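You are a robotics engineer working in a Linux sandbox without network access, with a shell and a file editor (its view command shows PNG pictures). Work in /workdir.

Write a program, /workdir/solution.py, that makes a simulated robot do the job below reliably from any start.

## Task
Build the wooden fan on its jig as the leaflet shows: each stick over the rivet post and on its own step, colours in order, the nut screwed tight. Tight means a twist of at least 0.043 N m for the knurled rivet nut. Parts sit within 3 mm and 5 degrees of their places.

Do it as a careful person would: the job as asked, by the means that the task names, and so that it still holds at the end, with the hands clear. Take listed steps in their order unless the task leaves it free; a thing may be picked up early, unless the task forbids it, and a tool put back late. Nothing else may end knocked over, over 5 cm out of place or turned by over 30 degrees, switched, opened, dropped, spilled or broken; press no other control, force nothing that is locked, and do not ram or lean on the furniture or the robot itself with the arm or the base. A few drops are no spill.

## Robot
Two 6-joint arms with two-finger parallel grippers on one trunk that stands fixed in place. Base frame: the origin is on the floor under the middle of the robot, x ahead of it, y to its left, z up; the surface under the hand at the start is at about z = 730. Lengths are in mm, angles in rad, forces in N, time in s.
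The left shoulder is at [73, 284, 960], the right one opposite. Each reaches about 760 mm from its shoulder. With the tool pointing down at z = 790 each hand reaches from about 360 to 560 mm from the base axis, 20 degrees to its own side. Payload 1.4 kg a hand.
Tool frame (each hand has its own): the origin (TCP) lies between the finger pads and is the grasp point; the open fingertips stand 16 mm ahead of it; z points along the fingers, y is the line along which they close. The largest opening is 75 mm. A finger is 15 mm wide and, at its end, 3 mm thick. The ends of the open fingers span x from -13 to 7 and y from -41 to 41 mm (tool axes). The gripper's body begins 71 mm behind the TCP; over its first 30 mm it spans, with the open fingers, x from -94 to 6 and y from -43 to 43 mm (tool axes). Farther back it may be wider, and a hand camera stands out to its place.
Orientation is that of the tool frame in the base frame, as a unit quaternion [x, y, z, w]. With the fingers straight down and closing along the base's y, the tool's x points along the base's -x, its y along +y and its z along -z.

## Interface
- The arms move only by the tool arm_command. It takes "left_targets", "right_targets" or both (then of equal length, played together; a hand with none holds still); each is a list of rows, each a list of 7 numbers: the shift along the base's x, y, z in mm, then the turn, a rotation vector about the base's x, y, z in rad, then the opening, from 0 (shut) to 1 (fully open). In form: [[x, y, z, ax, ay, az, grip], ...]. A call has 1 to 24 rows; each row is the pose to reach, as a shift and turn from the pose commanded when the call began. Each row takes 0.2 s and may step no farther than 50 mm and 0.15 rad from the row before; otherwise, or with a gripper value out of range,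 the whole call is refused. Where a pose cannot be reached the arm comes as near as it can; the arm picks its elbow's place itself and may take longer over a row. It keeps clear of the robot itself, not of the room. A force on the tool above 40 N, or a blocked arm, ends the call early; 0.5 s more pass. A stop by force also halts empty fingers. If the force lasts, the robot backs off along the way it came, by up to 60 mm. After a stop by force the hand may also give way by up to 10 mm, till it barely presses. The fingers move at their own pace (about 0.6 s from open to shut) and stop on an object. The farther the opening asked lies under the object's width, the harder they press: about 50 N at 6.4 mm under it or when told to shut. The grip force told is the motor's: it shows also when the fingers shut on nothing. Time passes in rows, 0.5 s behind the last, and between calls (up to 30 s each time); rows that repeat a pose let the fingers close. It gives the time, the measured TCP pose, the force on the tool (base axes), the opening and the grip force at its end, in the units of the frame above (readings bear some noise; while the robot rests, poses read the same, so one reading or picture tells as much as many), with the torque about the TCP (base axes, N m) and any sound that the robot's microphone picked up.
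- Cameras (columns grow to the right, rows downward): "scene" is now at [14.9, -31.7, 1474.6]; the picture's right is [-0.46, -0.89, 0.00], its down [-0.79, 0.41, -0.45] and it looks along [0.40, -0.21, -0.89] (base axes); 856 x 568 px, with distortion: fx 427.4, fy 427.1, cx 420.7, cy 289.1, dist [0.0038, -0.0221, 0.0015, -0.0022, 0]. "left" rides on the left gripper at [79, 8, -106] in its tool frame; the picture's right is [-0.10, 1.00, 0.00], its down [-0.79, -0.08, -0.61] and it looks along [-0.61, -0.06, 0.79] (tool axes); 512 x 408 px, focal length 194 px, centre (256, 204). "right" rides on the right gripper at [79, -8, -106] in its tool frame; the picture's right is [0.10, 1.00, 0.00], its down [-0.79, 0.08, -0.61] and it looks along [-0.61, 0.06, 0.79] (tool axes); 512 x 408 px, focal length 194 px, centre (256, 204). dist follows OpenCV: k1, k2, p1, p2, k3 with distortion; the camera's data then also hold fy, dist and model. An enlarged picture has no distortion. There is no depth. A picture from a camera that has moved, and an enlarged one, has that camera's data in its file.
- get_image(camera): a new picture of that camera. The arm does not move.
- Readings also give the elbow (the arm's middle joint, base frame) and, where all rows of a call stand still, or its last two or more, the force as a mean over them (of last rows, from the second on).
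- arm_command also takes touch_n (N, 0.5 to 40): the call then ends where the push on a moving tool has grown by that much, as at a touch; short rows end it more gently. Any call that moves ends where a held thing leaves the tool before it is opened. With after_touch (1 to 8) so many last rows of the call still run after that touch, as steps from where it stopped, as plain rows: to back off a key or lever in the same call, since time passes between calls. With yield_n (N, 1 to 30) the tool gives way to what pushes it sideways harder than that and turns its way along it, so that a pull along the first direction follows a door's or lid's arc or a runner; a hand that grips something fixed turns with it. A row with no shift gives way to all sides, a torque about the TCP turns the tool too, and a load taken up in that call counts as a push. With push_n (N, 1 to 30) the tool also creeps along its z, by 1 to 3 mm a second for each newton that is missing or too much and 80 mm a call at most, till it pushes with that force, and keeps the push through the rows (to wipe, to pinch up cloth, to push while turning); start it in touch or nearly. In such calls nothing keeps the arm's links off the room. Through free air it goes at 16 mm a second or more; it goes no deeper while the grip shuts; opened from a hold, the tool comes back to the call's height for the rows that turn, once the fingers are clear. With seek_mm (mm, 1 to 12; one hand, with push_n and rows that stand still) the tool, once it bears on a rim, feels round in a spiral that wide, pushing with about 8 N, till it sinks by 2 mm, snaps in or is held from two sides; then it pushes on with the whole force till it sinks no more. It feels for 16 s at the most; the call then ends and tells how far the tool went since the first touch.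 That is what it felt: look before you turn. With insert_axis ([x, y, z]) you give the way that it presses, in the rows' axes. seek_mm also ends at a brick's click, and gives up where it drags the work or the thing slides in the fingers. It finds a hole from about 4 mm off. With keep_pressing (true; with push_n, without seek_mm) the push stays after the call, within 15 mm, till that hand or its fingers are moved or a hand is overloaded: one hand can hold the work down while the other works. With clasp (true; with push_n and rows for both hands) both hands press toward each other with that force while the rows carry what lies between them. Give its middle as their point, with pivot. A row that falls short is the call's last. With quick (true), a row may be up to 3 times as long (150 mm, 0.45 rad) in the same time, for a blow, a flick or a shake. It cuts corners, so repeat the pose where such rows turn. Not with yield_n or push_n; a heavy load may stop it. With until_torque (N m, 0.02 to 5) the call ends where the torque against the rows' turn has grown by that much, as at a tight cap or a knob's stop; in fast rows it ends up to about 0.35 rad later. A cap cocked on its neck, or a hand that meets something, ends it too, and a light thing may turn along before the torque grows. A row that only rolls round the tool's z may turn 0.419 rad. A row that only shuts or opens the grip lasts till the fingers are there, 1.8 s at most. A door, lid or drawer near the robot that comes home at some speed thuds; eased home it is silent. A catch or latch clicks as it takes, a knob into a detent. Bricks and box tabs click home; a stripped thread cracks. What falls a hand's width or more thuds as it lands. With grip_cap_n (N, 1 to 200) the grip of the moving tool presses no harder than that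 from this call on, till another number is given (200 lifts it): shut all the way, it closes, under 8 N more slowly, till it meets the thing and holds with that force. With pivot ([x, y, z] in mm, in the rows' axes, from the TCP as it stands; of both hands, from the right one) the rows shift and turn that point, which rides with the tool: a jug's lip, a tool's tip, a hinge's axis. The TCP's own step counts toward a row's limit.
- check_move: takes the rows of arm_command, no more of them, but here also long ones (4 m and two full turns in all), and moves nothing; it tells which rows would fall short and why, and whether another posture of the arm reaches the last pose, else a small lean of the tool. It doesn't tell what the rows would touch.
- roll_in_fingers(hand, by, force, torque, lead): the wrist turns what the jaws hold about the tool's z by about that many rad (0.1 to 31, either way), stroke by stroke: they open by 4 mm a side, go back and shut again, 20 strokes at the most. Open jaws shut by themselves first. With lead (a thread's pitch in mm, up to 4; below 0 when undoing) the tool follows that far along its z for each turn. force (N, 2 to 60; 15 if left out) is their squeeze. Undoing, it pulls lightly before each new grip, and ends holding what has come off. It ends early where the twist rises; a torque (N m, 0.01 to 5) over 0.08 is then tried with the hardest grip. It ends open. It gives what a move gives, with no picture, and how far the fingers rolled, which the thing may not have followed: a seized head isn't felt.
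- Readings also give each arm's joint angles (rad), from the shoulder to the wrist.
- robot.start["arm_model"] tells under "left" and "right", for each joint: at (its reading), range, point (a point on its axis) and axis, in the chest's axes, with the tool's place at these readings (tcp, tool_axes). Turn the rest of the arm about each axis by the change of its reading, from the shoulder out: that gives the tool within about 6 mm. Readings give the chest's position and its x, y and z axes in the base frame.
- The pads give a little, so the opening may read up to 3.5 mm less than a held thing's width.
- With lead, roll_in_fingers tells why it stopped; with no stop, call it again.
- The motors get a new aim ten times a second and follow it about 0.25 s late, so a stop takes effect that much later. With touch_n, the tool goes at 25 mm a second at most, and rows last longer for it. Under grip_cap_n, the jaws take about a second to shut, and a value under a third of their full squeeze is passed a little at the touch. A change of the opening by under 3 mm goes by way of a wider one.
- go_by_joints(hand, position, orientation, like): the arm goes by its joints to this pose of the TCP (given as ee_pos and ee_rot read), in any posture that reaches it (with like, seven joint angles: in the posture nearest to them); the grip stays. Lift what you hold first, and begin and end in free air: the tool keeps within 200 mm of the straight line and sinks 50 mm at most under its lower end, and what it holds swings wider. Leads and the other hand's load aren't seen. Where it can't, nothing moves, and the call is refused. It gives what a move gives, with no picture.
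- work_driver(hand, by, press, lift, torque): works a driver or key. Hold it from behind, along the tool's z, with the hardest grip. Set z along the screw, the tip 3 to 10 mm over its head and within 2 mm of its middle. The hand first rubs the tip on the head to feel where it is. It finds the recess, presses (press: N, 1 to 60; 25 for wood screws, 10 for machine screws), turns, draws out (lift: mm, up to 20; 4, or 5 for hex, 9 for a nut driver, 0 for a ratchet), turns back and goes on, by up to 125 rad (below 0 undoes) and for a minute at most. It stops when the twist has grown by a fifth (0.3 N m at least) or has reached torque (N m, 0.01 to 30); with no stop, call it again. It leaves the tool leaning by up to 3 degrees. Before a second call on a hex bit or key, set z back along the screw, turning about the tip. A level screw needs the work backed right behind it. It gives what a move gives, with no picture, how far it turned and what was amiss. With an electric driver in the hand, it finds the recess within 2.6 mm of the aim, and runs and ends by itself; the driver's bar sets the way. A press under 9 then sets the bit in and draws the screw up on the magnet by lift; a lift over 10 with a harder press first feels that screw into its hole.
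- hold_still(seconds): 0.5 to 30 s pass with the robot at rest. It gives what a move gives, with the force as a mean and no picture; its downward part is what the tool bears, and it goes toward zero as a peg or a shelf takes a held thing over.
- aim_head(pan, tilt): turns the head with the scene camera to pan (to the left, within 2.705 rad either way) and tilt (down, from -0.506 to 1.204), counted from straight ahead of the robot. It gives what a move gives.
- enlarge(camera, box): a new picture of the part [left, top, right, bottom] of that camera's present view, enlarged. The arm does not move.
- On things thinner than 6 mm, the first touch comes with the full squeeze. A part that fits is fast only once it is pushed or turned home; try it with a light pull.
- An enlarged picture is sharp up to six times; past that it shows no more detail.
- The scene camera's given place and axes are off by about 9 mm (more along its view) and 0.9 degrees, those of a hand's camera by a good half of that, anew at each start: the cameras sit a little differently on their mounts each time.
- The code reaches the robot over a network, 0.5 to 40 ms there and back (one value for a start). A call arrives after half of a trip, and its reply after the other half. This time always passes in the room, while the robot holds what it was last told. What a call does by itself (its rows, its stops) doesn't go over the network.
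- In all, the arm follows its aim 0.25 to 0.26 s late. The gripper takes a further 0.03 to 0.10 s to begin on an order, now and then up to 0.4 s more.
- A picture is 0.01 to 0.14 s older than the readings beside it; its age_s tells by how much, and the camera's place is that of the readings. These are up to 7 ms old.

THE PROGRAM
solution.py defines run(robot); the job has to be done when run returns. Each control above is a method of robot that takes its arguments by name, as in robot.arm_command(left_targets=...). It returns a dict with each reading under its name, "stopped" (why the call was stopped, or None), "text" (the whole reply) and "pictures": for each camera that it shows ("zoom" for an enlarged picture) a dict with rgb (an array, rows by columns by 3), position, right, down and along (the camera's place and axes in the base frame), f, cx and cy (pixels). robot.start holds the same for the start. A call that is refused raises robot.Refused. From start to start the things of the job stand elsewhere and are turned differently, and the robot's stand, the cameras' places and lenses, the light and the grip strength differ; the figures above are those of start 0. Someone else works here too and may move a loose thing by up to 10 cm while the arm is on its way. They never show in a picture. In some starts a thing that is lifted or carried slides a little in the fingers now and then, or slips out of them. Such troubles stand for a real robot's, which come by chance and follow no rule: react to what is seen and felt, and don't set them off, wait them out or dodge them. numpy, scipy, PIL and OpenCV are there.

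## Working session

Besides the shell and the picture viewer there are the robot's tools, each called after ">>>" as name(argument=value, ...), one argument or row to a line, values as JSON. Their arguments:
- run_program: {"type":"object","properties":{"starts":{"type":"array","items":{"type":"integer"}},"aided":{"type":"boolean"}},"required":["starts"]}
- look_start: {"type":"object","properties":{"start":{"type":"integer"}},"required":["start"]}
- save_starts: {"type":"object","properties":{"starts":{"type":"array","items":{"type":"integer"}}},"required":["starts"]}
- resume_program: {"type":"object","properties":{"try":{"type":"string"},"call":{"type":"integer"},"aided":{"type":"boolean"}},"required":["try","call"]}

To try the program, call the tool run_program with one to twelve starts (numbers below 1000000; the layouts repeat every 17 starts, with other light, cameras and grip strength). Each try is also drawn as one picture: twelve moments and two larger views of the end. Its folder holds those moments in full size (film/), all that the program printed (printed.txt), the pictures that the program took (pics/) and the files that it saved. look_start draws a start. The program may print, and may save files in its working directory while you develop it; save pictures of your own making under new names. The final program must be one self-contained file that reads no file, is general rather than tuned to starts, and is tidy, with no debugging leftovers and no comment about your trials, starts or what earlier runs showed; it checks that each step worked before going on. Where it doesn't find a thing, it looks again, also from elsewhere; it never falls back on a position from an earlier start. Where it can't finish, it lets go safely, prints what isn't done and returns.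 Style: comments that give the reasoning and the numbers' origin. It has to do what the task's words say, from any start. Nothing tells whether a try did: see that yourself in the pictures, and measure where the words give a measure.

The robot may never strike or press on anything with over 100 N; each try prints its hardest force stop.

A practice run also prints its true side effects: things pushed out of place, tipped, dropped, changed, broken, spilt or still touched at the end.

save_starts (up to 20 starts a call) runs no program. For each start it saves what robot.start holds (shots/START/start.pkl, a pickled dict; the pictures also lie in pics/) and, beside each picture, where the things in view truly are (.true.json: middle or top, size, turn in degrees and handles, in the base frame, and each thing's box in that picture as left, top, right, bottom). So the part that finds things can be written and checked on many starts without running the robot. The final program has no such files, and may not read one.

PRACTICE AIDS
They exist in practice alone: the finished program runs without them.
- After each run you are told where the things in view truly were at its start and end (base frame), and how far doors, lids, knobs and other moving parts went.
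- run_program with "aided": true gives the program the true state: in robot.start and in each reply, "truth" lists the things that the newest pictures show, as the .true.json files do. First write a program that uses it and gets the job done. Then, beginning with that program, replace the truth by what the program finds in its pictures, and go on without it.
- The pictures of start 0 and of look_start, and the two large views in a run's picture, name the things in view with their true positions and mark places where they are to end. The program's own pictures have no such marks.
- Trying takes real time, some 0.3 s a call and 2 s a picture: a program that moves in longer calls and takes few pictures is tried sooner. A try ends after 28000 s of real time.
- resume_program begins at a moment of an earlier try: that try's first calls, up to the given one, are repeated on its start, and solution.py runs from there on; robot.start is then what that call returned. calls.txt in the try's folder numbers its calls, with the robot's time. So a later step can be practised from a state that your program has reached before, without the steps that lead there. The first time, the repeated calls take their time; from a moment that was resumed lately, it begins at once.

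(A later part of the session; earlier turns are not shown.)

```bash
cd /workdir; wc -l src/*; cat src/00_head.py src/10_shapes.py src/20_vision.py
```

```text
   69 src/00_head.py
  135 src/10_shapes.py
  163 src/20_vision.py
  223 src/30_arm.py
   77 src/35_kinds.py
  115 src/40_world.py
  101 src/45_search.py
  141 src/50_plan.py
  234 src/55_eyes.py
  263 src/60_hands.py
  266 src/70_job.py
 1787 total
"""Builds the wooden fan on its jig: post, washer, twelve sticks, washer, nut."""
import cv2
import numpy as np
from scipy.linalg import block_diag
from scipy.spatial.transform import Rotation

# ------------------------------------------------------------------------------------------
# Poses: 4 x 4 matrices, in mm and rad. A "step" is a shift followed by a rotation vector.
# ------------------------------------------------------------------------------------------

X, Y, Z = np.eye(3)
DEGREE = np.pi / 180


def turn(vector):
    return cv2.Rodrigues(np.asarray(vector, float))[0]


def pose(place=(0, 0, 0), rotation=np.eye(3)):
    matrix = np.eye(4)
    matrix[:3, :3], matrix[:3, 3] = rotation, place
    return matrix


def level(place=(0, 0, 0), yaw=0.0):
    return pose(place, turn(yaw * Z))


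def raised(start, height):
    return pose(height * Z) @ start


def inverse(matrix):
    return pose(-matrix[:3, 3] @ matrix[:3, :3], matrix[:3, :3].T)


def apply(matrix, points):
    return np.asarray(points, float) @ matrix[:3, :3].T + matrix[:3, 3]


def yaw_of(matrix):
    return np.arctan2(matrix[1, 0], matrix[0, 0])


def stepped(start, step):
    return pose(start[:3, 3] + step[:3], turn(step[3:]) @ start[:3, :3])


def step_between(start, end):
    rotation = Rotation.from_matrix(end[:3, :3] @ start[:3, :3].T)
    return np.r_[end[:3, 3] - start[:3, 3], rotation.as_rotvec()]


def length(vectors):
    return np.linalg.norm(vectors, axis=-1)


def unit(vectors):
    return vectors / np.maximum(length(vectors), 1e-9)[..., None]


def doubt(across, upward, tilt, yaw):
    """Covariance of a step, from standard deviations in mm and degrees."""
    return np.diag(np.r_[across, across, upward, np.array([tilt, tilt, yaw]) * DEGREE] ** 2)


class Trouble(Exception):
    """A step did not work out; the text says what was seen or felt."""


# ------------------------------------------------------------------------------------------
# Shapes. The sizes were measured in enlarged pictures of the hand cameras.
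# ------------------------------------------------------------------------------------------

def ring(radius, z, x=0.0, y=0.0, corners=24):
    angles = np.arange(corners) * 2 * np.pi / corners
    return np.c_[x + radius * np.cos(angles), y + radius * np.sin(angles), np.full(corners, z)]


def rectangle(x0, x1, half_width, z):
    return np.array([[x0, -half_width, z], [x1, -half_width, z],
                     [x1, half_width, z], [x0, half_width, z]], float)


def slab(top, thickness):
    return np.vstack([top, top - thickness * Z])


def spun(profile, x=0.0, y=0.0, corners=24):
    """The corners of a round body, from (radius, z) pairs."""
    return np.vstack([ring(radius, z, x, y, corners) for radius, z in profile])


def along(outline, spacing):
    """Evenly spaced rows of (point, direction) along a closed outline."""
    sides = np.roll(outline, -1, axis=0) - outline
    lengths = length(sides)
    ends = np.cumsum(lengths)
    count = max(4, int(ends[-1] / spacing))
    at = (np.arange(count) + 0.5) * ends[-1] / count
    side = np.searchsorted(ends, at)
    share = 1 - (ends[side] - at) / lengths[side]
    return np.c_[outline[side] + share[:, None] * sides[side], unit(sides[side])]


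def contour(corners, eye):
    """The corners of a convex body that form its outline as seen from the eye."""
    rays = corners - eye
    ahead = unit(rays.mean(axis=0))
    across = np.linalg.svd(ahead[None])[2][1:]
    flat = rays @ across.T / (rays @ ahead)[:, None]
    return corners[cv2.convexHull(flat.astype(np.float32), returnPoints=False)[:, 0]]


class Shape:
    """What a thing looks like: sharp edges, and convex bodies whose outline depends on the view.

    bulk lists the convex bodies that hide what lies behind the thing, and marks the outlines
    that show from one side only, each with the direction that it faces. play is how far a real
    edge may lie off the drawn one.
    """

    def __init__(self, lines=(), bodies=(), bulk=(), marks=(), spacing=1.0, play=0.2):
        self.lines, self.bodies, self.marks, self.spacing = list(lines), list(bodies), marks, spacing
        self.bulk, self.play = list(bulk) or self.bodies, play

    def edges(self, eye):
        outlines = [contour(body, eye) for body in self.bodies]
        outlines += [mark for mark, facing in self.marks if unit(eye - mark[0]) @ facing > 0.3]
        return np.vstack(self.lines + [along(outline, self.spacing) for outline in outlines])


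# The jig: origin in the middle of the socket, on the plate's top; x along the fan's middle.
TABLE = 730.0
PLATE = TABLE + 12
STEP_ANGLES = (5.5 - np.arange(12)) * 12.5 * DEGREE
STEP_HEIGHTS = np.r_[3.9, 7.5 + 2.2 * np.arange(11)]
PLATE_TOP = rectangle(-27.15, 182.7, 165, 0)
PLATE_MIDDLE = PLATE_TOP.mean(axis=0)
SOCKET_DEPTH = 8.0
RAILS, STICK_LEVEL = 747.8, 750.0  # the underside and the top of a stick on its rack
STEPS = [slab(rectangle(127, 147, 15, height + 9), height + 9) for height in STEP_HEIGHTS]  # with their pins
RACK = slab(rectangle(-20, 181, 77, -10), 10)  # the piece of a rack's board under and beside a stick


def jig_shape():
    lines = [along(PLATE_TOP, 5), along(rectangle(-8.23, 8.23, 8.23, 0), 1.5)]
    for angle, height in zip(STEP_ANGLES, STEP_HEIGHTS):
        lines.append(along(apply(level(yaw=angle), rectangle(129, 146.8, 9.57, height)), 4.6))
    return Shape(lines, bulk=[slab(PLATE_TOP, PLATE - TABLE)])


# A stick: origin in the middle of its hole, on its top face; x toward the tip.
STICK_SIDE = np.array([(-9, 2.9), (-5.9, 7), (0, 8), (8.5, 6.95), (35, 5.55), (155, 11.1),
                       (164.7, 8.4), (169.6, 2.9)])
DIAMOND_PITCH = 12.6
DIAMONDS = 76.1 + DIAMOND_PITCH * np.arange(7)
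HOLE = 3.25


def stick_shape(thickness):
    side = np.c_[STICK_SIDE, np.zeros(len(STICK_SIDE))]
    outline = np.vstack([side * [1, -1, 1], side[::-1]])
    lines = [along(outline, 2), along(ring(HOLE, 0), 0.8)]
    for x, half_width in zip(DIAMONDS, np.linspace(2.9, 5.9, 7)):
        lines.append(along(np.array([[x - 4.7, 0, 0], [x, -half_width, 0],
                                     [x + 4.7, 0, 0], [x, half_width, 0]]), 2.5))
    return Shape(lines, bulk=[slab(outline, thickness)])


# The post: origin under its square foot. The washer: in the middle of its top face.
# The nut: in the middle of the rim between its fluted side and its dome.
POST_HEIGHT, FOOT_HEIGHT, WASHER_HEIGHT, NUT_HEIGHT = 51.6, 7.6, 3.8, 10.0
FOOT_TOP = rectangle(-7.62, 7.62, 7.62, FOOT_HEIGHT)
SHAFT = spun([(2.77, FOOT_HEIGHT), (2.77, POST_HEIGHT - 2.8), (1.5, POST_HEIGHT)])
POST = Shape(bodies=[slab(FOOT_TOP, FOOT_HEIGHT), SHAFT], spacing=0.8)
SUNK_POST = Shape([along(FOOT_TOP, 0.8)], [SHAFT], spacing=0.8)
WASHER = Shape([along(ring(3.4, 0), 0.8)], [spun([(8.12, -0.4), (8.12, -3.0)])], spacing=0.8)
NUT = Shape([along(ring(9.23, 0), 0.5)], [spun([(0, 4), (9.23, 0), (9.23, -NUT_HEIGHT)])],
            marks=[(ring(3.3, -NUT_HEIGHT), -Z)], spacing=0.8)

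# The gripper, in tool axes. A finger's flat end lies 16 mm ahead of the TCP; from there its
# back slopes away and it grows thicker.
TIP, TIP_BACK, TIP_FRONT = 16.0, -5.8, 6.3
PALM = np.array([[x, y, z] for x in (-94, 7) for y in (-62, 62) for z in (-62, -100)], float)


def fingers(width, z, inner, outer):
    """Both fingers from their ends back to z, where they span inner to outer beyond the opening."""
    return [np.array([[x, side * (width / 2 + y), at]
                      for at, faces in ((TIP, (0, 2.8)), (z, (inner, outer)))
                      for x in (TIP_FRONT, TIP_BACK - 0.9 * (TIP - at)) for y in faces])
            for side in (-1, 1)]


def gripper_bulk(width):
    return fingers(width, -14, 0.6, 8.3) + fingers(width, -62, 3, 27) + [PALM]


def end_of(bodies, z, eye):
    """The outline of bodies beyond this z, as seen from the eye."""
    edges = Shape(bodies=bodies, spacing=0.6).edges(eye)
    return Shape([edges[edges[:, 2] > z]])


# ------------------------------------------------------------------------------------------
# Seeing: a shape's edges are drawn into a picture and moved until they lie on real edges.
# ------------------------------------------------------------------------------------------

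class Picture:
    def __init__(self, data):
        self.rgb = data["rgb"].astype(np.float32)
        self.focal = data["f"]
        self.centre = np.array([data["cx"], data["cy"]]) - 0.5  # given from the pixel's corner
        # The root evens out the grain between dark and bright parts.
        self.tone = cv2.GaussianBlur(np.sqrt(self.rgb), (0, 0), 0.8)


def sample(image, pixels):
    flat = pixels.reshape(len(pixels), -1, 2).astype(np.float32)
    values = cv2.remap(image, flat, None, cv2.INTER_LINEAR, borderMode=cv2.BORDER_REPLICATE)
    return values.reshape(pixels.shape[:-1] + image.shape[2:])


class View:
    """A picture, the camera's pose, and the parts of it that no known body hides."""

    def __init__(self, picture, camera, bodies=(), margin=1.5):
        self.picture, self.camera, self.eye = picture, camera, camera[:3, 3]
        self.free = np.zeros(picture.rgb.shape[:2], np.uint8)
        self.free[3:-3, 3:-3] = 1
        for body in bodies:
            outline = cv2.convexHull(np.clip(self.project(body), -9000, 9000).astype(np.int32))
            rim = 2 * margin * self.scale(body).min() + 2
            cv2.fillConvexPoly(self.free, outline, 0)
            cv2.polylines(self.free, [outline], True, 0, int(min(rim, 100)))

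    def scale(self, points):
        """Pixels for a millimetre at these points."""
        return self.picture.focal / np.maximum((points - self.eye) @ self.camera[:3, 2], 10)

    def project(self, points):
        across = (points - self.eye) @ self.camera[:3, :2]
        return across * self.scale(points)[..., None] + self.picture.centre

    def cell(self, pixels):
        """The row and column of each pixel; what lies outside falls on the hidden border."""
        rows, columns = self.free.shape
        return (np.clip(pixels[..., 1] + 0.5, 0, rows - 1).astype(int),
                np.clip(pixels[..., 0] + 0.5, 0, columns - 1).astype(int))

    def sees(self, points):
        return self.free[self.cell(self.project(points))] > 0

    def colour(self, points):
        return sample(self.picture.rgb, self.project(points))

    def on_plane(self, pixels, z):
        """Where the rays through these pixels meet a level plane."""
        across = (np.asarray(pixels) - self.picture.centre) / self.picture.focal
        rays = across @ self.camera[:3, :2].T + self.camera[:3, 2]
        return self.eye + rays * ((z - self.eye[2]) / np.minimum(rays[..., 2:], -1e-3))

    def draw(self, shape, place):
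        """A shape's edge points, their pixels, and the edges' normals in the picture."""
        edges = shape.edges(apply(inverse(place), self.eye))
        points = apply(place, edges[:, :3])
        pixels = self.project(points)
        ahead = unit(self.project(points + 0.1 * edges[:, 3:] @ place[:3, :3].T) - pixels)
        return points, pixels, ahead[:, ::-1] * [1, -1]


def match_edges(view, shape, place, reach):
    """Looks across each drawn edge, up to reach mm, for the strongest near change of colour.

    Gives for each visible edge point: how far off the change lies (mm), whether it is a clear
    one, the size of a pixel there (mm), and how a step of the shape moves the edge toward it.
    """
    points, pixels, normals = view.draw(shape, place)
    seen = view.free[view.cell(pixels)] > 0
    if not seen.any():
        return np.zeros((0, 9))
    points, pixels, normals = points[seen], pixels[seen], normals[seen]
    scale = view.scale(points)
    stride = np.maximum(reach * scale, 3.0) / 10
    offsets = stride[:, None] * np.arange(-11, 12)
    across = pixels[:, None] + offsets[..., None] * normals[:, None]
    half = np.maximum(stride, 1.0)[:, None, None] * normals[:, None]
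    sideways = half[..., ::-1] * [1, -1]
    change = length(sum(sample(view.picture.tone, across + k * sideways + half)
                        - sample(view.picture.tone, across + k * sideways - half)
                        for k in (-1, 0, 1))) / 3
    before, middle, after = change[:, :-2], change[:, 1:-1], change[:, 2:]
    peaks = np.minimum(middle, 2.5) * (middle >= before) * (middle >= after)
    peaks *= view.free[view.cell(across[:, 1:-1])]
    best = np.argmax(peaks * np.exp(-0.5 * (np.arange(-10, 11) / 8) ** 2), axis=1)
    row = np.arange(len(best))
    before, middle, after = before[row, best], middle[row, best], after[row, best]
    fine = np.clip(0.5 * (before - after) / np.minimum(before - 2 * middle + after, -1e-6), -1, 1)
    off = (best - 10 + fine) * stride / scale
    slant = ((pixels - view.picture.centre) * normals).sum(axis=1) / view.picture.focal
    push = np.c_[normals, -slant] @ view.camera[:3, :3].T
    return np.c_[off, peaks[row, best] > 0.3, 1 / scale, push, np.cross(points - place[:3, 3], push)]


class Fit:
    """The step that lays a shape on its edges, weighed against the doubt in its pose.

    quality is the share of its visible edge points that then lie on a real edge, evidence is
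    how many more do than don't, and doubt is what doubt remains.
    """

    def __init__(self, views, shape, place, prior, reach, step=np.zeros(6)):
        stiffness = np.linalg.inv(prior)
        for span in [*np.geomspace(reach, shape.play + 0.3, 5), shape.play + 0.3]:
            rows = np.vstack([match_edges(view, shape, stepped(place, step), span) for view in views])
            off, clear, pixel, moves = rows[:, 0], rows[:, 1], rows[:, 2], rows[:, 3:]
            noise = np.maximum(0.15 + 0.4 * pixel, span / 4)
            # Neighbouring points share their errors, so all together count as 60 at most.
            trust = clear * min(1.0, 60 / max(len(rows), 1)) / noise ** 2
            for _ in range(4):
                weighed = moves.T * (trust / (1 + (off / noise) ** 2))
                certainty = weighed @ moves + stiffness
                change = np.linalg.solve(certainty, weighed @ off - stiffness @ step)
                step, off = step + change, off - moves @ change
        self.step, self.pose, self.doubt = step, stepped(place, step), np.linalg.inv(certainty)
        self.shape, self.count = shape, len(rows)
        self.quality = np.sum(clear * (np.abs(off) < shape.play + 0.7 * pixel)) / max(len(rows), 20)
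        self.evidence = (2 * self.quality - 1) * self.count


def scan(view, shape, place, radius, yaws, keep):
    """Slides and turns a shape over its plane; gives the steps to where it lies best on edges."""
    grid = max(0.7, radius / 18)
    line = np.arange(-radius, radius + grid / 2, grid)
    shifts = np.array([[x, y, 0] for x in line for y in line], np.float32)
    drawn = [view.draw(shape, stepped(place, np.r_[0, 0, 0, 0, 0, yaw])) for yaw in yaws]
    reached = np.vstack([points for points, _, _ in drawn]) + radius * rectangle(-1, 1, 1, 0)[:, None]
    window = tuple(slice(max(at.min() - 20, 0), at.max() + 20) for at in view.cell(view.project(reached)))
    blur = max(1.0, 0.5 * grid * view.scale(place[:3, 3]))
    soft = cv2.GaussianBlur(view.picture.tone[window], (0, 0), blur)
    down, right = (np.float32(blur) * slope for slope in np.gradient(soft, axis=(0, 1)))
    tensor = np.zeros(view.picture.tone.shape, np.float32)
    tensor[window] = np.dstack([(a * b).sum(axis=2) * view.free[window]
                                for a, b in ((right, right), (right, down), (down, down))])
    steps, scores = [], []
    for yaw, (points, _, normals) in zip(yaws, drawn):
        some = slice(None, None, len(points) // 150 + 1)
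        (u, v), points = normals[some].T, points[some]
        found = tensor[view.cell(view.project(points + shifts[:, None]))]
        crosswise = np.abs((found * np.c_[u * u, 2 * u * v, v * v]).sum(axis=2))
        lengthwise = np.abs(found[..., 0] + found[..., 2] - crosswise)
        # Change along an edge speaks against it; the cap keeps one glaring edge from winning.
        scores.append(np.clip(np.sqrt(crosswise) - np.sqrt(lengthwise), -0.2, 0.6).mean(axis=1))
        steps.append(np.c_[shifts, np.zeros((len(shifts), 2)), np.full(len(shifts), yaw)])
    steps, scores, best = np.vstack(steps), np.concatenate(scores), []
    for _ in range(keep):
        best.append(steps[np.argmax(scores)])
        scores[length(steps[:, :2] - best[-1][:2]) < 3 * grid] = -1
    return best, grid


def best_fit(views, shape, place, prior, radius, yaws=(0.0,), keep=3, lift=0.0):
    """The best of the fits that start from the likeliest places within radius, at this lift."""
    steps, grid = scan(views[0], shape, raised(place, lift), radius, yaws, keep)
    fits = [Fit(views, shape, place, prior, max(1.5, 2 * grid), step + lift * np.eye(6)[2]) for step in steps]
    return max(fits, key=lambda fit: fit.quality)
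```

```bash
cd /workdir; cat src/30_arm.py src/35_kinds.py src/40_world.py
```

```text
# ------------------------------------------------------------------------------------------
# An arm. Its links are those of robot.start["arm_model"].
# ------------------------------------------------------------------------------------------

SHOULDER_OUT, UPPER_ARM, FOREARM, WRIST_LINK = 20.0, 264.0, 252.2, 74.0
DOWN = pose(rotation=np.diag([-1.0, 1.0, -1.0]))
WRIST = np.array([-44.0, 0.0, -166.35])  # where the last two axes cross, in tool axes
# Swing, shoulder, elbow (0 is straight), wrist pitch, wrist roll, spin: offset and axis of each.
CHAIN = [(0 * Z, Z), (SHOULDER_OUT * X, Y), (UPPER_ARM * Z, Y), (FOREARM * Z, Y),
         (-WRIST_LINK * Z, X), (0 * Z, Z)]
LOWEST = np.array([-2.5, -1.5, 0.12, -4.4, -1.5, -2.04])
HIGHEST = np.array([2.5, 2.0, 2.8, -1.38, 1.5, 2.04])
FRICTION = np.array([5.0, 22.0, 10.0, 9.5, 11.0, 9.0]) * 1e-3  # how far a moving joint trails
OPENING = 75.0


def hand(place, yaw=0.0, pitch=0.0, roll=0.0):
    """A tool pose, fingers down. Yaw is where the camera faces; pitch leans the fingers that way."""
    return pose(place, turn(yaw * Z) @ turn(-pitch * Y) @ turn(roll * X)) @ DOWN


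class Arm:
    """Moves by true poses: the joints' offsets and what they leave over are learnt from pictures."""

    def __init__(self, robot, side):
        self.robot, self.side = robot, side
        self.sign = 1 if side == "left" else -1
        self.base = np.array([60.0, 300.0 * self.sign, 960.0])
        # Errors: those of the joints, a lasting step of the wrist, and one that holds for this posture.
        self.offsets, self.shift, self.leftover = np.zeros((3, 6))
        self.landings = np.zeros((0, 2, 6))  # of each: the joints, and how far they trailed
        self.led = np.zeros(6)  # by how much the command led the joints in the last of them
        self.opening, self.held, self.other, self.calibrated = OPENING, None, None, False
        self.rest = hand(self.base + [200, 0, 30])
        self.room = 0.0  # how far outward of the shoulder the room is known to be free
        self.shunned = []  # the tool poses that have led to a setback
        self.read(robot.start)
        self.sent, self.seen_at = self.forward(self.joints), self.joints
        data = robot.start["pictures"][side]
        axes = Rotation.from_matrix(np.array([data["right"], data["down"], data["along"]]).T)
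        self.mount = inverse(self.sent) @ pose(data["position"], axes.as_matrix())
        self.lens = Picture(data)

    def links(self, joints):
        frames = [pose(self.base)]
        for (offset, axis), angle in zip(CHAIN, joints):
            frames.append(frames[-1] @ pose(offset, turn(angle * axis)))
        return frames[1:]

    def forward(self, joints):
        return self.links(joints)[-1] @ DOWN @ pose(-WRIST)

    def solve(self, tools):
        """The joint angles for a tool pose, or for many; the elbow comes out straight if too far."""
        x, y, z = np.moveaxis(tools[..., :3, :3] @ WRIST + tools[..., :3, 3] - self.base, -1, 0)
        swing = np.arctan2(y, x)
        east, north, upward = np.moveaxis((tools @ DOWN)[..., :3, :3], (-2, -1), (0, 1))
        outward = np.cos(swing) * east + np.sin(swing) * north
        sideways = np.cos(swing) * north - np.sin(swing) * east
        tilt = np.arctan2(outward[2], upward[2])
        out = np.hypot(x, y) - SHOULDER_OUT + WRIST_LINK * np.sin(tilt)
        up = z + WRIST_LINK * np.cos(tilt)
        cosine = (out ** 2 + up ** 2 - UPPER_ARM ** 2 - FOREARM ** 2) / (2 * UPPER_ARM * FOREARM)
        elbow = np.arccos(np.clip(cosine, -1, 1))
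        shoulder = np.arctan2(out, up) - np.arctan2(FOREARM * np.sin(elbow),
                                                    UPPER_ARM + FOREARM * np.cos(elbow))
        return np.stack([swing, shoulder, elbow, tilt - shoulder - elbow,
                         -np.arcsin(np.clip(sideways[2], -1, 1)),
                         np.arctan2(sideways[0], sideways[1])], axis=-1)

    def joints_for(self, tool):
        """What the joints read when the tool truly has this pose."""
        wrist = stepped(tool @ pose(WRIST), -self.shift - self.leftover)
        return self.solve(wrist @ pose(-WRIST)) - self.offsets

    @property
    def place(self):
        """The true pose of the tool."""
        wrist = self.forward(self.joints + self.offsets) @ pose(WRIST)
        return stepped(wrist, self.shift + self.leftover) @ pose(-WRIST)

    def leverage(self, point, joints=None):
        """The step that a point riding on the tool takes for a change of the three errors."""
        frames = self.links(self.joints + self.offsets if joints is None else joints)
        hinges = [(frame[:3, :3] @ axis, frame[:3, 3]) for frame, (_, axis) in zip(frames, CHAIN)]
        hinges += [(axis, frames[-1][:3, 3]) for axis in (X, Y, Z)]
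        turns = np.array([np.r_[np.cross(axis, point - at), axis] for axis, at in hinges]).T
        return np.c_[turns[:, :6], np.tile(np.c_[np.eye(6, 3), turns[:, 6:]], 2)]

    def read(self, reply):
        position, orientation, angles, self.width, torque = (
            reply[f"{self.side}_{name}"] for name in ("ee_pos", "ee_rot", "joint angles", "grip_width", "torque"))
        self.reading = {"position": position, "orientation": orientation, "like": angles}
        self.joints = self.solve(pose(position, Rotation.from_quat(orientation).as_matrix()))
        self.twist = torque[2]

    def regain(self):
        """Rows count from the commanded pose, which no reading shows; this sets it anew."""
        here = self.forward(self.joints)
        self.read(self.robot.go_by_joints(hand=self.side, **self.reading))
        self.sent = here

    def play(self, path, **options):
        """Runs through a list of joint angles, with more rows between those that lie far apart."""
        poses, last = [], self.solve(self.sent)
        for joints in np.clip(path, LOWEST, HIGHEST):
            gap = step_between(self.forward(last), self.forward(joints))
            rows = int(max(length(gap[:3]) / 40, length(gap[3:]) / 0.125)) + 1
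            poses += [self.forward(last + (joints - last) * k / rows) for k in range(1, rows + 1)]
            last = joints
        for first in range(0, len(poses), 24):
            part = poses[first:first + 24]
            rows = [[*step_between(self.sent, row).tolist(), self.opening / OPENING] for row in part]
            reply = self.robot.arm_command(**{self.side + "_targets": rows}, **options)
            self.read(reply)
            self.sent = part[-1]
            if reply["stopped"] or "out of reach" in reply["text"]:
                self.sent = self.forward(self.joints)
                if "left the tool" not in reply["text"]:
                    self.shunned.append(self.forward(last + self.offsets))
                raise Trouble(f"the {self.side} arm fell short: {reply['stopped'] or 'out of reach'}")

    def lead(self, joints):
        """How far the command has to lead moving joints. It varies with the arm and with its reach."""
        postures, trails = self.landings.transpose(1, 0, 2)
        weights = np.exp(-(length((postures - joints)[:, 1:4]) / 0.5) ** 2)
        return (2 * FRICTION + weights @ trails) / (2 + weights.sum())

    def line(self, start, end, stride):
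        step = step_between(start, end)
        rows = int(length(step[:3]) / stride) + 1
        return np.array([self.joints_for(stepped(start, step * k / rows)) for k in range(rows + 1)])

    def move(self, tool, stride=15.0):
        """Goes straight to a pose near by, to within a few millimetres."""
        path = self.line(self.place, tool, stride)
        self.play(path[1:] + np.clip((path[-1] - path[0]) / FRICTION, -1, 1) * self.lead(path[-1]))

    def travel(self, tool, height):
        """Goes up to a height, across, and down to a pose."""
        start = self.place
        over = [raised(end, max(0.0, height - end[2, 3])) for end in (start, tool)]
        first, last = map(self.joints_for, over)
        gap = step_between(*over)
        rows = int(max(length(gap[:3]) / 35, np.abs(last - first).max() / 0.11,
                       length(gap[3:]) / 0.11)) + 1
        path = list(self.line(start, over[0], 20)[1:])
        for share in np.arange(1, rows + 1) / rows:
            between = self.forward(first + share * (last - first))
            between[2, 3] = (1 - share) * self.forward(first)[2, 3] + share * self.forward(last)[2, 3]
            path.append(self.solve(between))
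        path += list(self.line(over[1], tool, 20)[1:])
        self.play(path + [path[-1] + np.sign(last - first) * self.lead(path[-1])])

    def settle(self, tool, rise=20.0):
        """Comes down on a pose to within a millimetre.

        Friction and play leave a joint anywhere within a band. So each joint is first drawn
        back, and then all move steadily one way, led by just what they trail.
        """
        path = self.line(raised(tool, rise), tool, 2.5)
        if np.any(path < LOWEST) or np.any(path > HIGHEST):
            raise Trouble(f"the {self.side} arm does not reach there")
        ways = np.where(path[-1] < path[0], -1, 1)
        ways[[0, 4, 5]] = 1  # these hardly turn on the way down
        lead, back = ways * self.lead(path[-1]), path[0] - ways * (2 * FRICTION + 0.007)
        lift = self.line(self.place, raised(self.place, max(0.0, rise + tool[2, 3] - self.place[2, 3])), 15)
        self.play([*lift[1:], back, back, *(path + lead), path[-1] + lead])
        trails = ways * (path[-1] + lead - self.joints)
        if np.abs(trails - FRICTION).max() < 0.016:  # more than that is not friction: the hand touches
            self.landings = np.vstack([self.landings, [[self.joints, trails]]])
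        if 2 < self.place[2, 3] - tool[2, 3] < 9:
            self.make_up(tool)
        self.led = self.solve(self.sent) - path[-1]

    def make_up(self, tool):
        """Adds to the command what the joints still lack, up to some 9 mm or 10 N."""
        lacking = np.clip(self.joints_for(tool) - self.joints, -0.02, 0.02)
        self.play(self.solve(self.sent) + np.outer([0.5, 1, 1], lacking))

    def sink(self, tool, stride=2.5):
        """Goes on down from where settle has left the joints."""
        path = self.line(self.place, tool, stride)
        self.play(np.vstack([path[1:], path[-1]]) + self.led)

    def swing(self, axis, grip, start, end):
        """Turns the hand about an upright axis, each joint led by its friction; gives the pose aimed at."""
        tools = [axis @ level(yaw=yaw) @ grip for yaw in np.linspace(start, end, int(abs(end - start) / 0.11) + 2)]
        path = np.array([self.joints_for(tool) for tool in tools])
        path += np.clip(np.gradient(path, axis=0) / 0.002, -1, 1) * self.lead(path[len(path) // 2])
        self.play([*path[1:], path[-1], path[-1]])
        return tools[-1]

    def set_fingers(self, opening, squeeze=200):
        self.opening = float(opening)
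        self.play([self.solve(self.sent)] * 2, grip_cap_n=squeeze)

    def photograph(self, points, margin=6.0):
        """An enlarged picture that holds these points with a margin in mm, as far as it can."""
        whole = View(self.lens, self.place @ self.mount)
        pixels, rim = whole.project(points), margin * whole.scale(points)[:, None]
        size = np.array(whole.free.shape[::-1])
        low = np.clip((pixels - rim).min(axis=0), 0, size)
        high = np.clip((pixels + rim).max(axis=0), 0, size)
        half = size / 2 * max(((high - low) / size).max(), 1 / 6)  # sharp up to six times
        middle = np.clip((low + high) / 2, half, size - half)
        box = [int(round(edge)) for edge in (*(middle - half), *(middle + half))]
        return Picture(self.robot.enlarge(camera=self.side, box=box)["pictures"]["zoom"])

    def panorama(self):
        """The camera's view down to the palm, pieced together from four times enlarged tiles."""
        whole = self.robot.get_image(camera=self.side)["pictures"][self.side]["rgb"]
        high, wide = whole.shape[0] // 4, whole.shape[1] // 4
        tiles, rows = [], [[], [], []]
        for row, column in np.ndindex(3, 4):
            left, top = column * wide, row * high
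            box = [left, top, left + wide, top + high]
            tiles.append(self.robot.enlarge(camera=self.side, box=box)["pictures"]["zoom"])
            # Each picture sets its own exposure.
            gain = whole[top:top + high, left:left + wide].mean() / tiles[-1]["rgb"].mean()
            rows[row].append(gain * tiles[-1]["rgb"])
        return Picture({**tiles[0], "rgb": np.vstack([np.hstack(row) for row in rows])})


# ------------------------------------------------------------------------------------------
# The kinds of parts, and how each is held.
# ------------------------------------------------------------------------------------------

# Ways to take a part: an extra cost, then the hand's yaw, pitch and roll in degrees. Leaning the
# hand buys reach. Turned round on a stick, it sees the hole only between its fingers.
ROUND_WAYS = [(0, yaw, pitch, 0) for yaw in range(0, 360, 15) for pitch in range(-32, 33, 8)]
LYING_WAYS = [(0, yaw, pitch, 0) for yaw in (0, 180) for pitch in range(-32, 25, 8)]
STICK_WAYS = [(yaw / 25, yaw, pitch, roll) for yaw in (0, 180) for pitch in range(-8, 25, 8)
              for roll in range(-15, 16, 5)]


class Kind:
    """A kind of part; lengths are in its own axes.

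    bottom: the z of its underside. at, middle: the x and z where the pads bear. width: how wide
    it is there. ends: how low the fingertips go. folds: in how many turns about z it fits its place.
    """

    def __init__(self, shape, bottom, width=0.0, at=0.0, middle=0.0, ends=0.0, folds=1, ways=ROUND_WAYS):
        self.shape, self.bottom, self.width, self.folds = shape, bottom, width, folds
        self.at, self.middle, self.ends = at, middle, ends
        self.corners, self.patch = np.vstack(shape.bulk), ring(5.7, 0)  # patch: points that show its colour
        extra, _, pitches, self.rolls = np.array(ways).T
        self.costs = extra + (pitches / 11) ** 2 + (self.rolls / 7) ** 2
        self.grips = np.array([self.grip(*angles) for angles in np.array(ways)[:, 1:] * DEGREE])

    def grip(self, yaw, pitch, roll):
        """The tool's pose in the part's axes."""
        end_width, slope = TIP_FRONT - TIP_BACK, np.tan(max(pitch, 1e-3))
        # A leaning finger meets the part only near the front corner of its end.
        depth = self.middle - self.ends
        behind = (min(depth / slope, end_width) - depth * slope) / 2
        corner = [-behind, 0, self.ends + end_width * np.sin(max(-pitch, 0))]
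        return (level(self.at * X, yaw) @ pose(self.middle * Z, turn(roll * X)) @ pose(-self.middle * Z)
                @ hand(corner, 0, pitch) @ pose([-TIP_FRONT, 0, -TIP]))


class Toppled(Kind):
    """A part that has fallen over by an angle and lies along x, its origin on the floor under its middle.

    The hand can't lean far enough to stand it up fully, so it is set down with some lean left
    (degrees), from which it rights itself. at is the z of the upright part where the pads bear.
    other is a turn (degrees) in which it may also lie, with much the same outline.
    """

    def __init__(self, upright, angle, lean, at, ends, other):
        fall = pose(rotation=turn(angle * DEGREE * Y))
        middle = np.mean([body.mean(axis=0) for body in upright.shape.bodies], axis=0)
        fall[:3, 3] = -apply(fall, middle)[0], 0, -apply(fall, upright.corners)[:, 2].min()
        shape = Shape(bodies=[apply(fall, body) for body in upright.shape.bodies], spacing=0.8,
                      marks=[(apply(fall, mark), fall[:3, :3] @ facing) for mark, facing in upright.shape.marks])
        x, _, z = apply(fall, at * Z)
        super().__init__(shape, 0.0, upright.width, x, z, ends, ways=LYING_WAYS)
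        self.patch = np.vstack([(body + body.mean(axis=0)) / 2 for body in shape.bodies])
        back = pose(rotation=turn((lean - angle) * DEGREE * Y))
        corners = apply(back, self.corners)
        self.upright, self.stood = upright, pose(-corners[np.argmin(corners[:, 2])] * (X + Z)) @ back
        self.likewise = [pose(), pose(rotation=turn(other * DEGREE))]


def stick_kind(thickness):
    # Held at its narrow waist, the fingers stay clear of the rack's rail and near the hole.
    return Kind(stick_shape(thickness), -thickness, 11.0, 35.0, -thickness / 2, -thickness - 2.5, ways=STICK_WAYS)


JIG_KIND = Kind(jig_shape(), TABLE - PLATE)
STICK_KIND, GUARD_KIND = stick_kind(2.2), stick_kind(3.6)
POST_KIND = Kind(POST, 0.0, 5.8, 0.0, POST_HEIGHT - 12, POST_HEIGHT - 20, folds=4)
WASHER_KIND = Kind(WASHER, -WASHER_HEIGHT, 16.0, 0.0, -1.9, -WASHER_HEIGHT - 1, folds=24)
NUT_KIND = Kind(NUT, -NUT_HEIGHT, 18.5, 0.0, -3.0, 2.5 - NUT_HEIGHT, folds=24)
# By its centre of mass the post rights itself from 29 degrees, the nut from 58.
# The post's foot may lie on the edge of a board.
TOPPLED = {"post": Toppled(POST_KIND, 96.7, 12, 38.0, -2.5, 12 * Y),
           "nut": Toppled(NUT_KIND, 90, 35, -4.0, 3.0, 180 * Z)}

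# ------------------------------------------------------------------------------------------
# What is known of the arms' errors and of the things' poses: one Kalman filter over them all.
# ------------------------------------------------------------------------------------------

OFFSET_DOUBT = np.diag((np.array([0.8, 0.8, 1.2, 3.5, 2.5, 3.5]) * DEGREE) ** 2)
SHIFT_DOUBT = doubt(2.5, 2.5, 0.5, 0.5)
LEFTOVER_DOUBT = doubt(2.0, 2.0, 0.6, 0.6)  # sag, which changes with the posture
PLAY_DOUBT = doubt(0.4, 0.4, 0.15, 0.15)  # play, which changes with any move


class Thing:
    """pose is in the axes of what carries the thing (an arm or the jig), else in the base frame."""

    def __init__(self, name, kind, strayed=False):
        self.name, self.kind, self.strayed = name, kind, strayed  # strayed: it may lie just as it fell
        self.pose, self.carrier, self.came_from, self.times_laid = None, None, None, 0

    @property
    def shape(self):
        return self.kind.shape

    @property
    def opening(self):
        """How wide the fingers come down on it; what has fallen often lies close to something else."""
        return self.kind.width + (8 if self.strayed else 19)

    @property
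    def lies_flat(self):
        """Whether the fingers may find no room under a thin part, as they do on a rack."""
        on_rack = not self.strayed and abs(self.pose[2, 3] + self.kind.bottom - RAILS) < 3
        return self.kind.ends < self.kind.bottom and not on_rack

    @property
    def place(self):
        return self.carrier.place @ self.pose if self.carrier else self.pose

    @property
    def bulk(self):
        return [apply(self.place, body) for body in self.shape.bulk]


def first_doubt(arm):
    """Whatever its joints' offsets, an arm reads nearly the true place straight ahead of its shoulder."""
    ahead, mix = hand([350, arm.base[1], 800]), np.eye(18)
    mix[6:9, :6] = -arm.leverage(ahead[:3, 3], arm.solve(ahead))[:3, :6]
    return mix @ block_diag(OFFSET_DOUBT, SHIFT_DOUBT, LEFTOVER_DOUBT) @ mix.T


class World:
    def __init__(self, arms):
        self.arms, self.things = arms, []
        self.doubt = block_diag(*map(first_doubt, arms))

    def slot(self, owner):
        """Where an arm's errors, or a thing's pose, stand in the state."""
        if owner in self.arms:
            return 18 * self.arms.index(owner) + np.arange(18)
        return 18 * len(self.arms) + 6 * self.things.index(owner) + np.arange(6)

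    def put(self, thing, place, spread):
        """Sets a thing's pose anew, forgetting what was known of it."""
        if thing not in self.things:
            self.things.append(thing)
            self.doubt = np.pad(self.doubt, (0, 6))
        thing.pose, thing.carrier, slot = place, None, self.slot(thing)
        self.doubt[slot], self.doubt[:, slot] = 0, 0
        self.doubt[np.ix_(slot, slot)] = spread

    def forget(self, thing):
        slot = self.slot(thing)
        self.doubt = np.delete(np.delete(self.doubt, slot, axis=0), slot, axis=1)
        self.things.remove(thing)

    def loosen(self, thing, spread):
        self.doubt[np.ix_(self.slot(thing), self.slot(thing))] += spread

    def fade(self, arm):
        """The leftover holds for one posture: the farther the arm has gone, the less of it stays."""
        moved = length(arm.joints - arm.seen_at)
        keep, slot = np.exp(-moved), self.slot(arm)[12:]
        self.doubt[slot] *= keep
        self.doubt[:, slot] *= keep
        self.doubt[np.ix_(slot, slot)] += (1 - keep ** 2) * LEFTOVER_DOUBT + (moved > 0.002) * PLAY_DOUBT
        arm.leftover, arm.seen_at = keep * arm.leftover, arm.joints

    def effect(self, arm, thing):
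        """How errors of the state displace a thing as this arm's camera sees it."""
        effect = np.zeros((6, len(self.doubt)))
        effect[:, self.slot(thing)] = np.eye(6)
        effect[:, self.slot(arm)] = -arm.leverage(thing.pose[:3, 3])
        return effect

    def expect(self, arm, thing):
        self.fade(arm)
        effect = self.effect(arm, thing)
        return effect @ self.doubt @ effect.T

    def learn(self, arm, thing, fit):
        prior = self.expect(arm, thing)
        gain = self.doubt @ self.effect(arm, thing).T @ np.linalg.inv(prior)
        seen = inverse(arm.place) @ fit.pose
        change = gain @ fit.step
        self.doubt -= gain @ (prior - fit.doubt) @ gain.T
        self.doubt = (self.doubt + self.doubt.T) / 2
        for each in self.arms:
            errors = np.r_[each.offsets, each.shift, each.leftover] + change[self.slot(each)]
            each.offsets, each.shift, each.leftover = errors.reshape(3, 6)
        for each in self.things:
            if not each.carrier:
                each.pose = stepped(each.pose, change[self.slot(each)])
        # The update is linear; the leftover takes up the rest, so that the hand lies
        # toward the thing exactly as it was seen.
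        arm.leftover += step_between(arm.place @ pose(WRIST), thing.pose @ inverse(seen) @ pose(WRIST))
```

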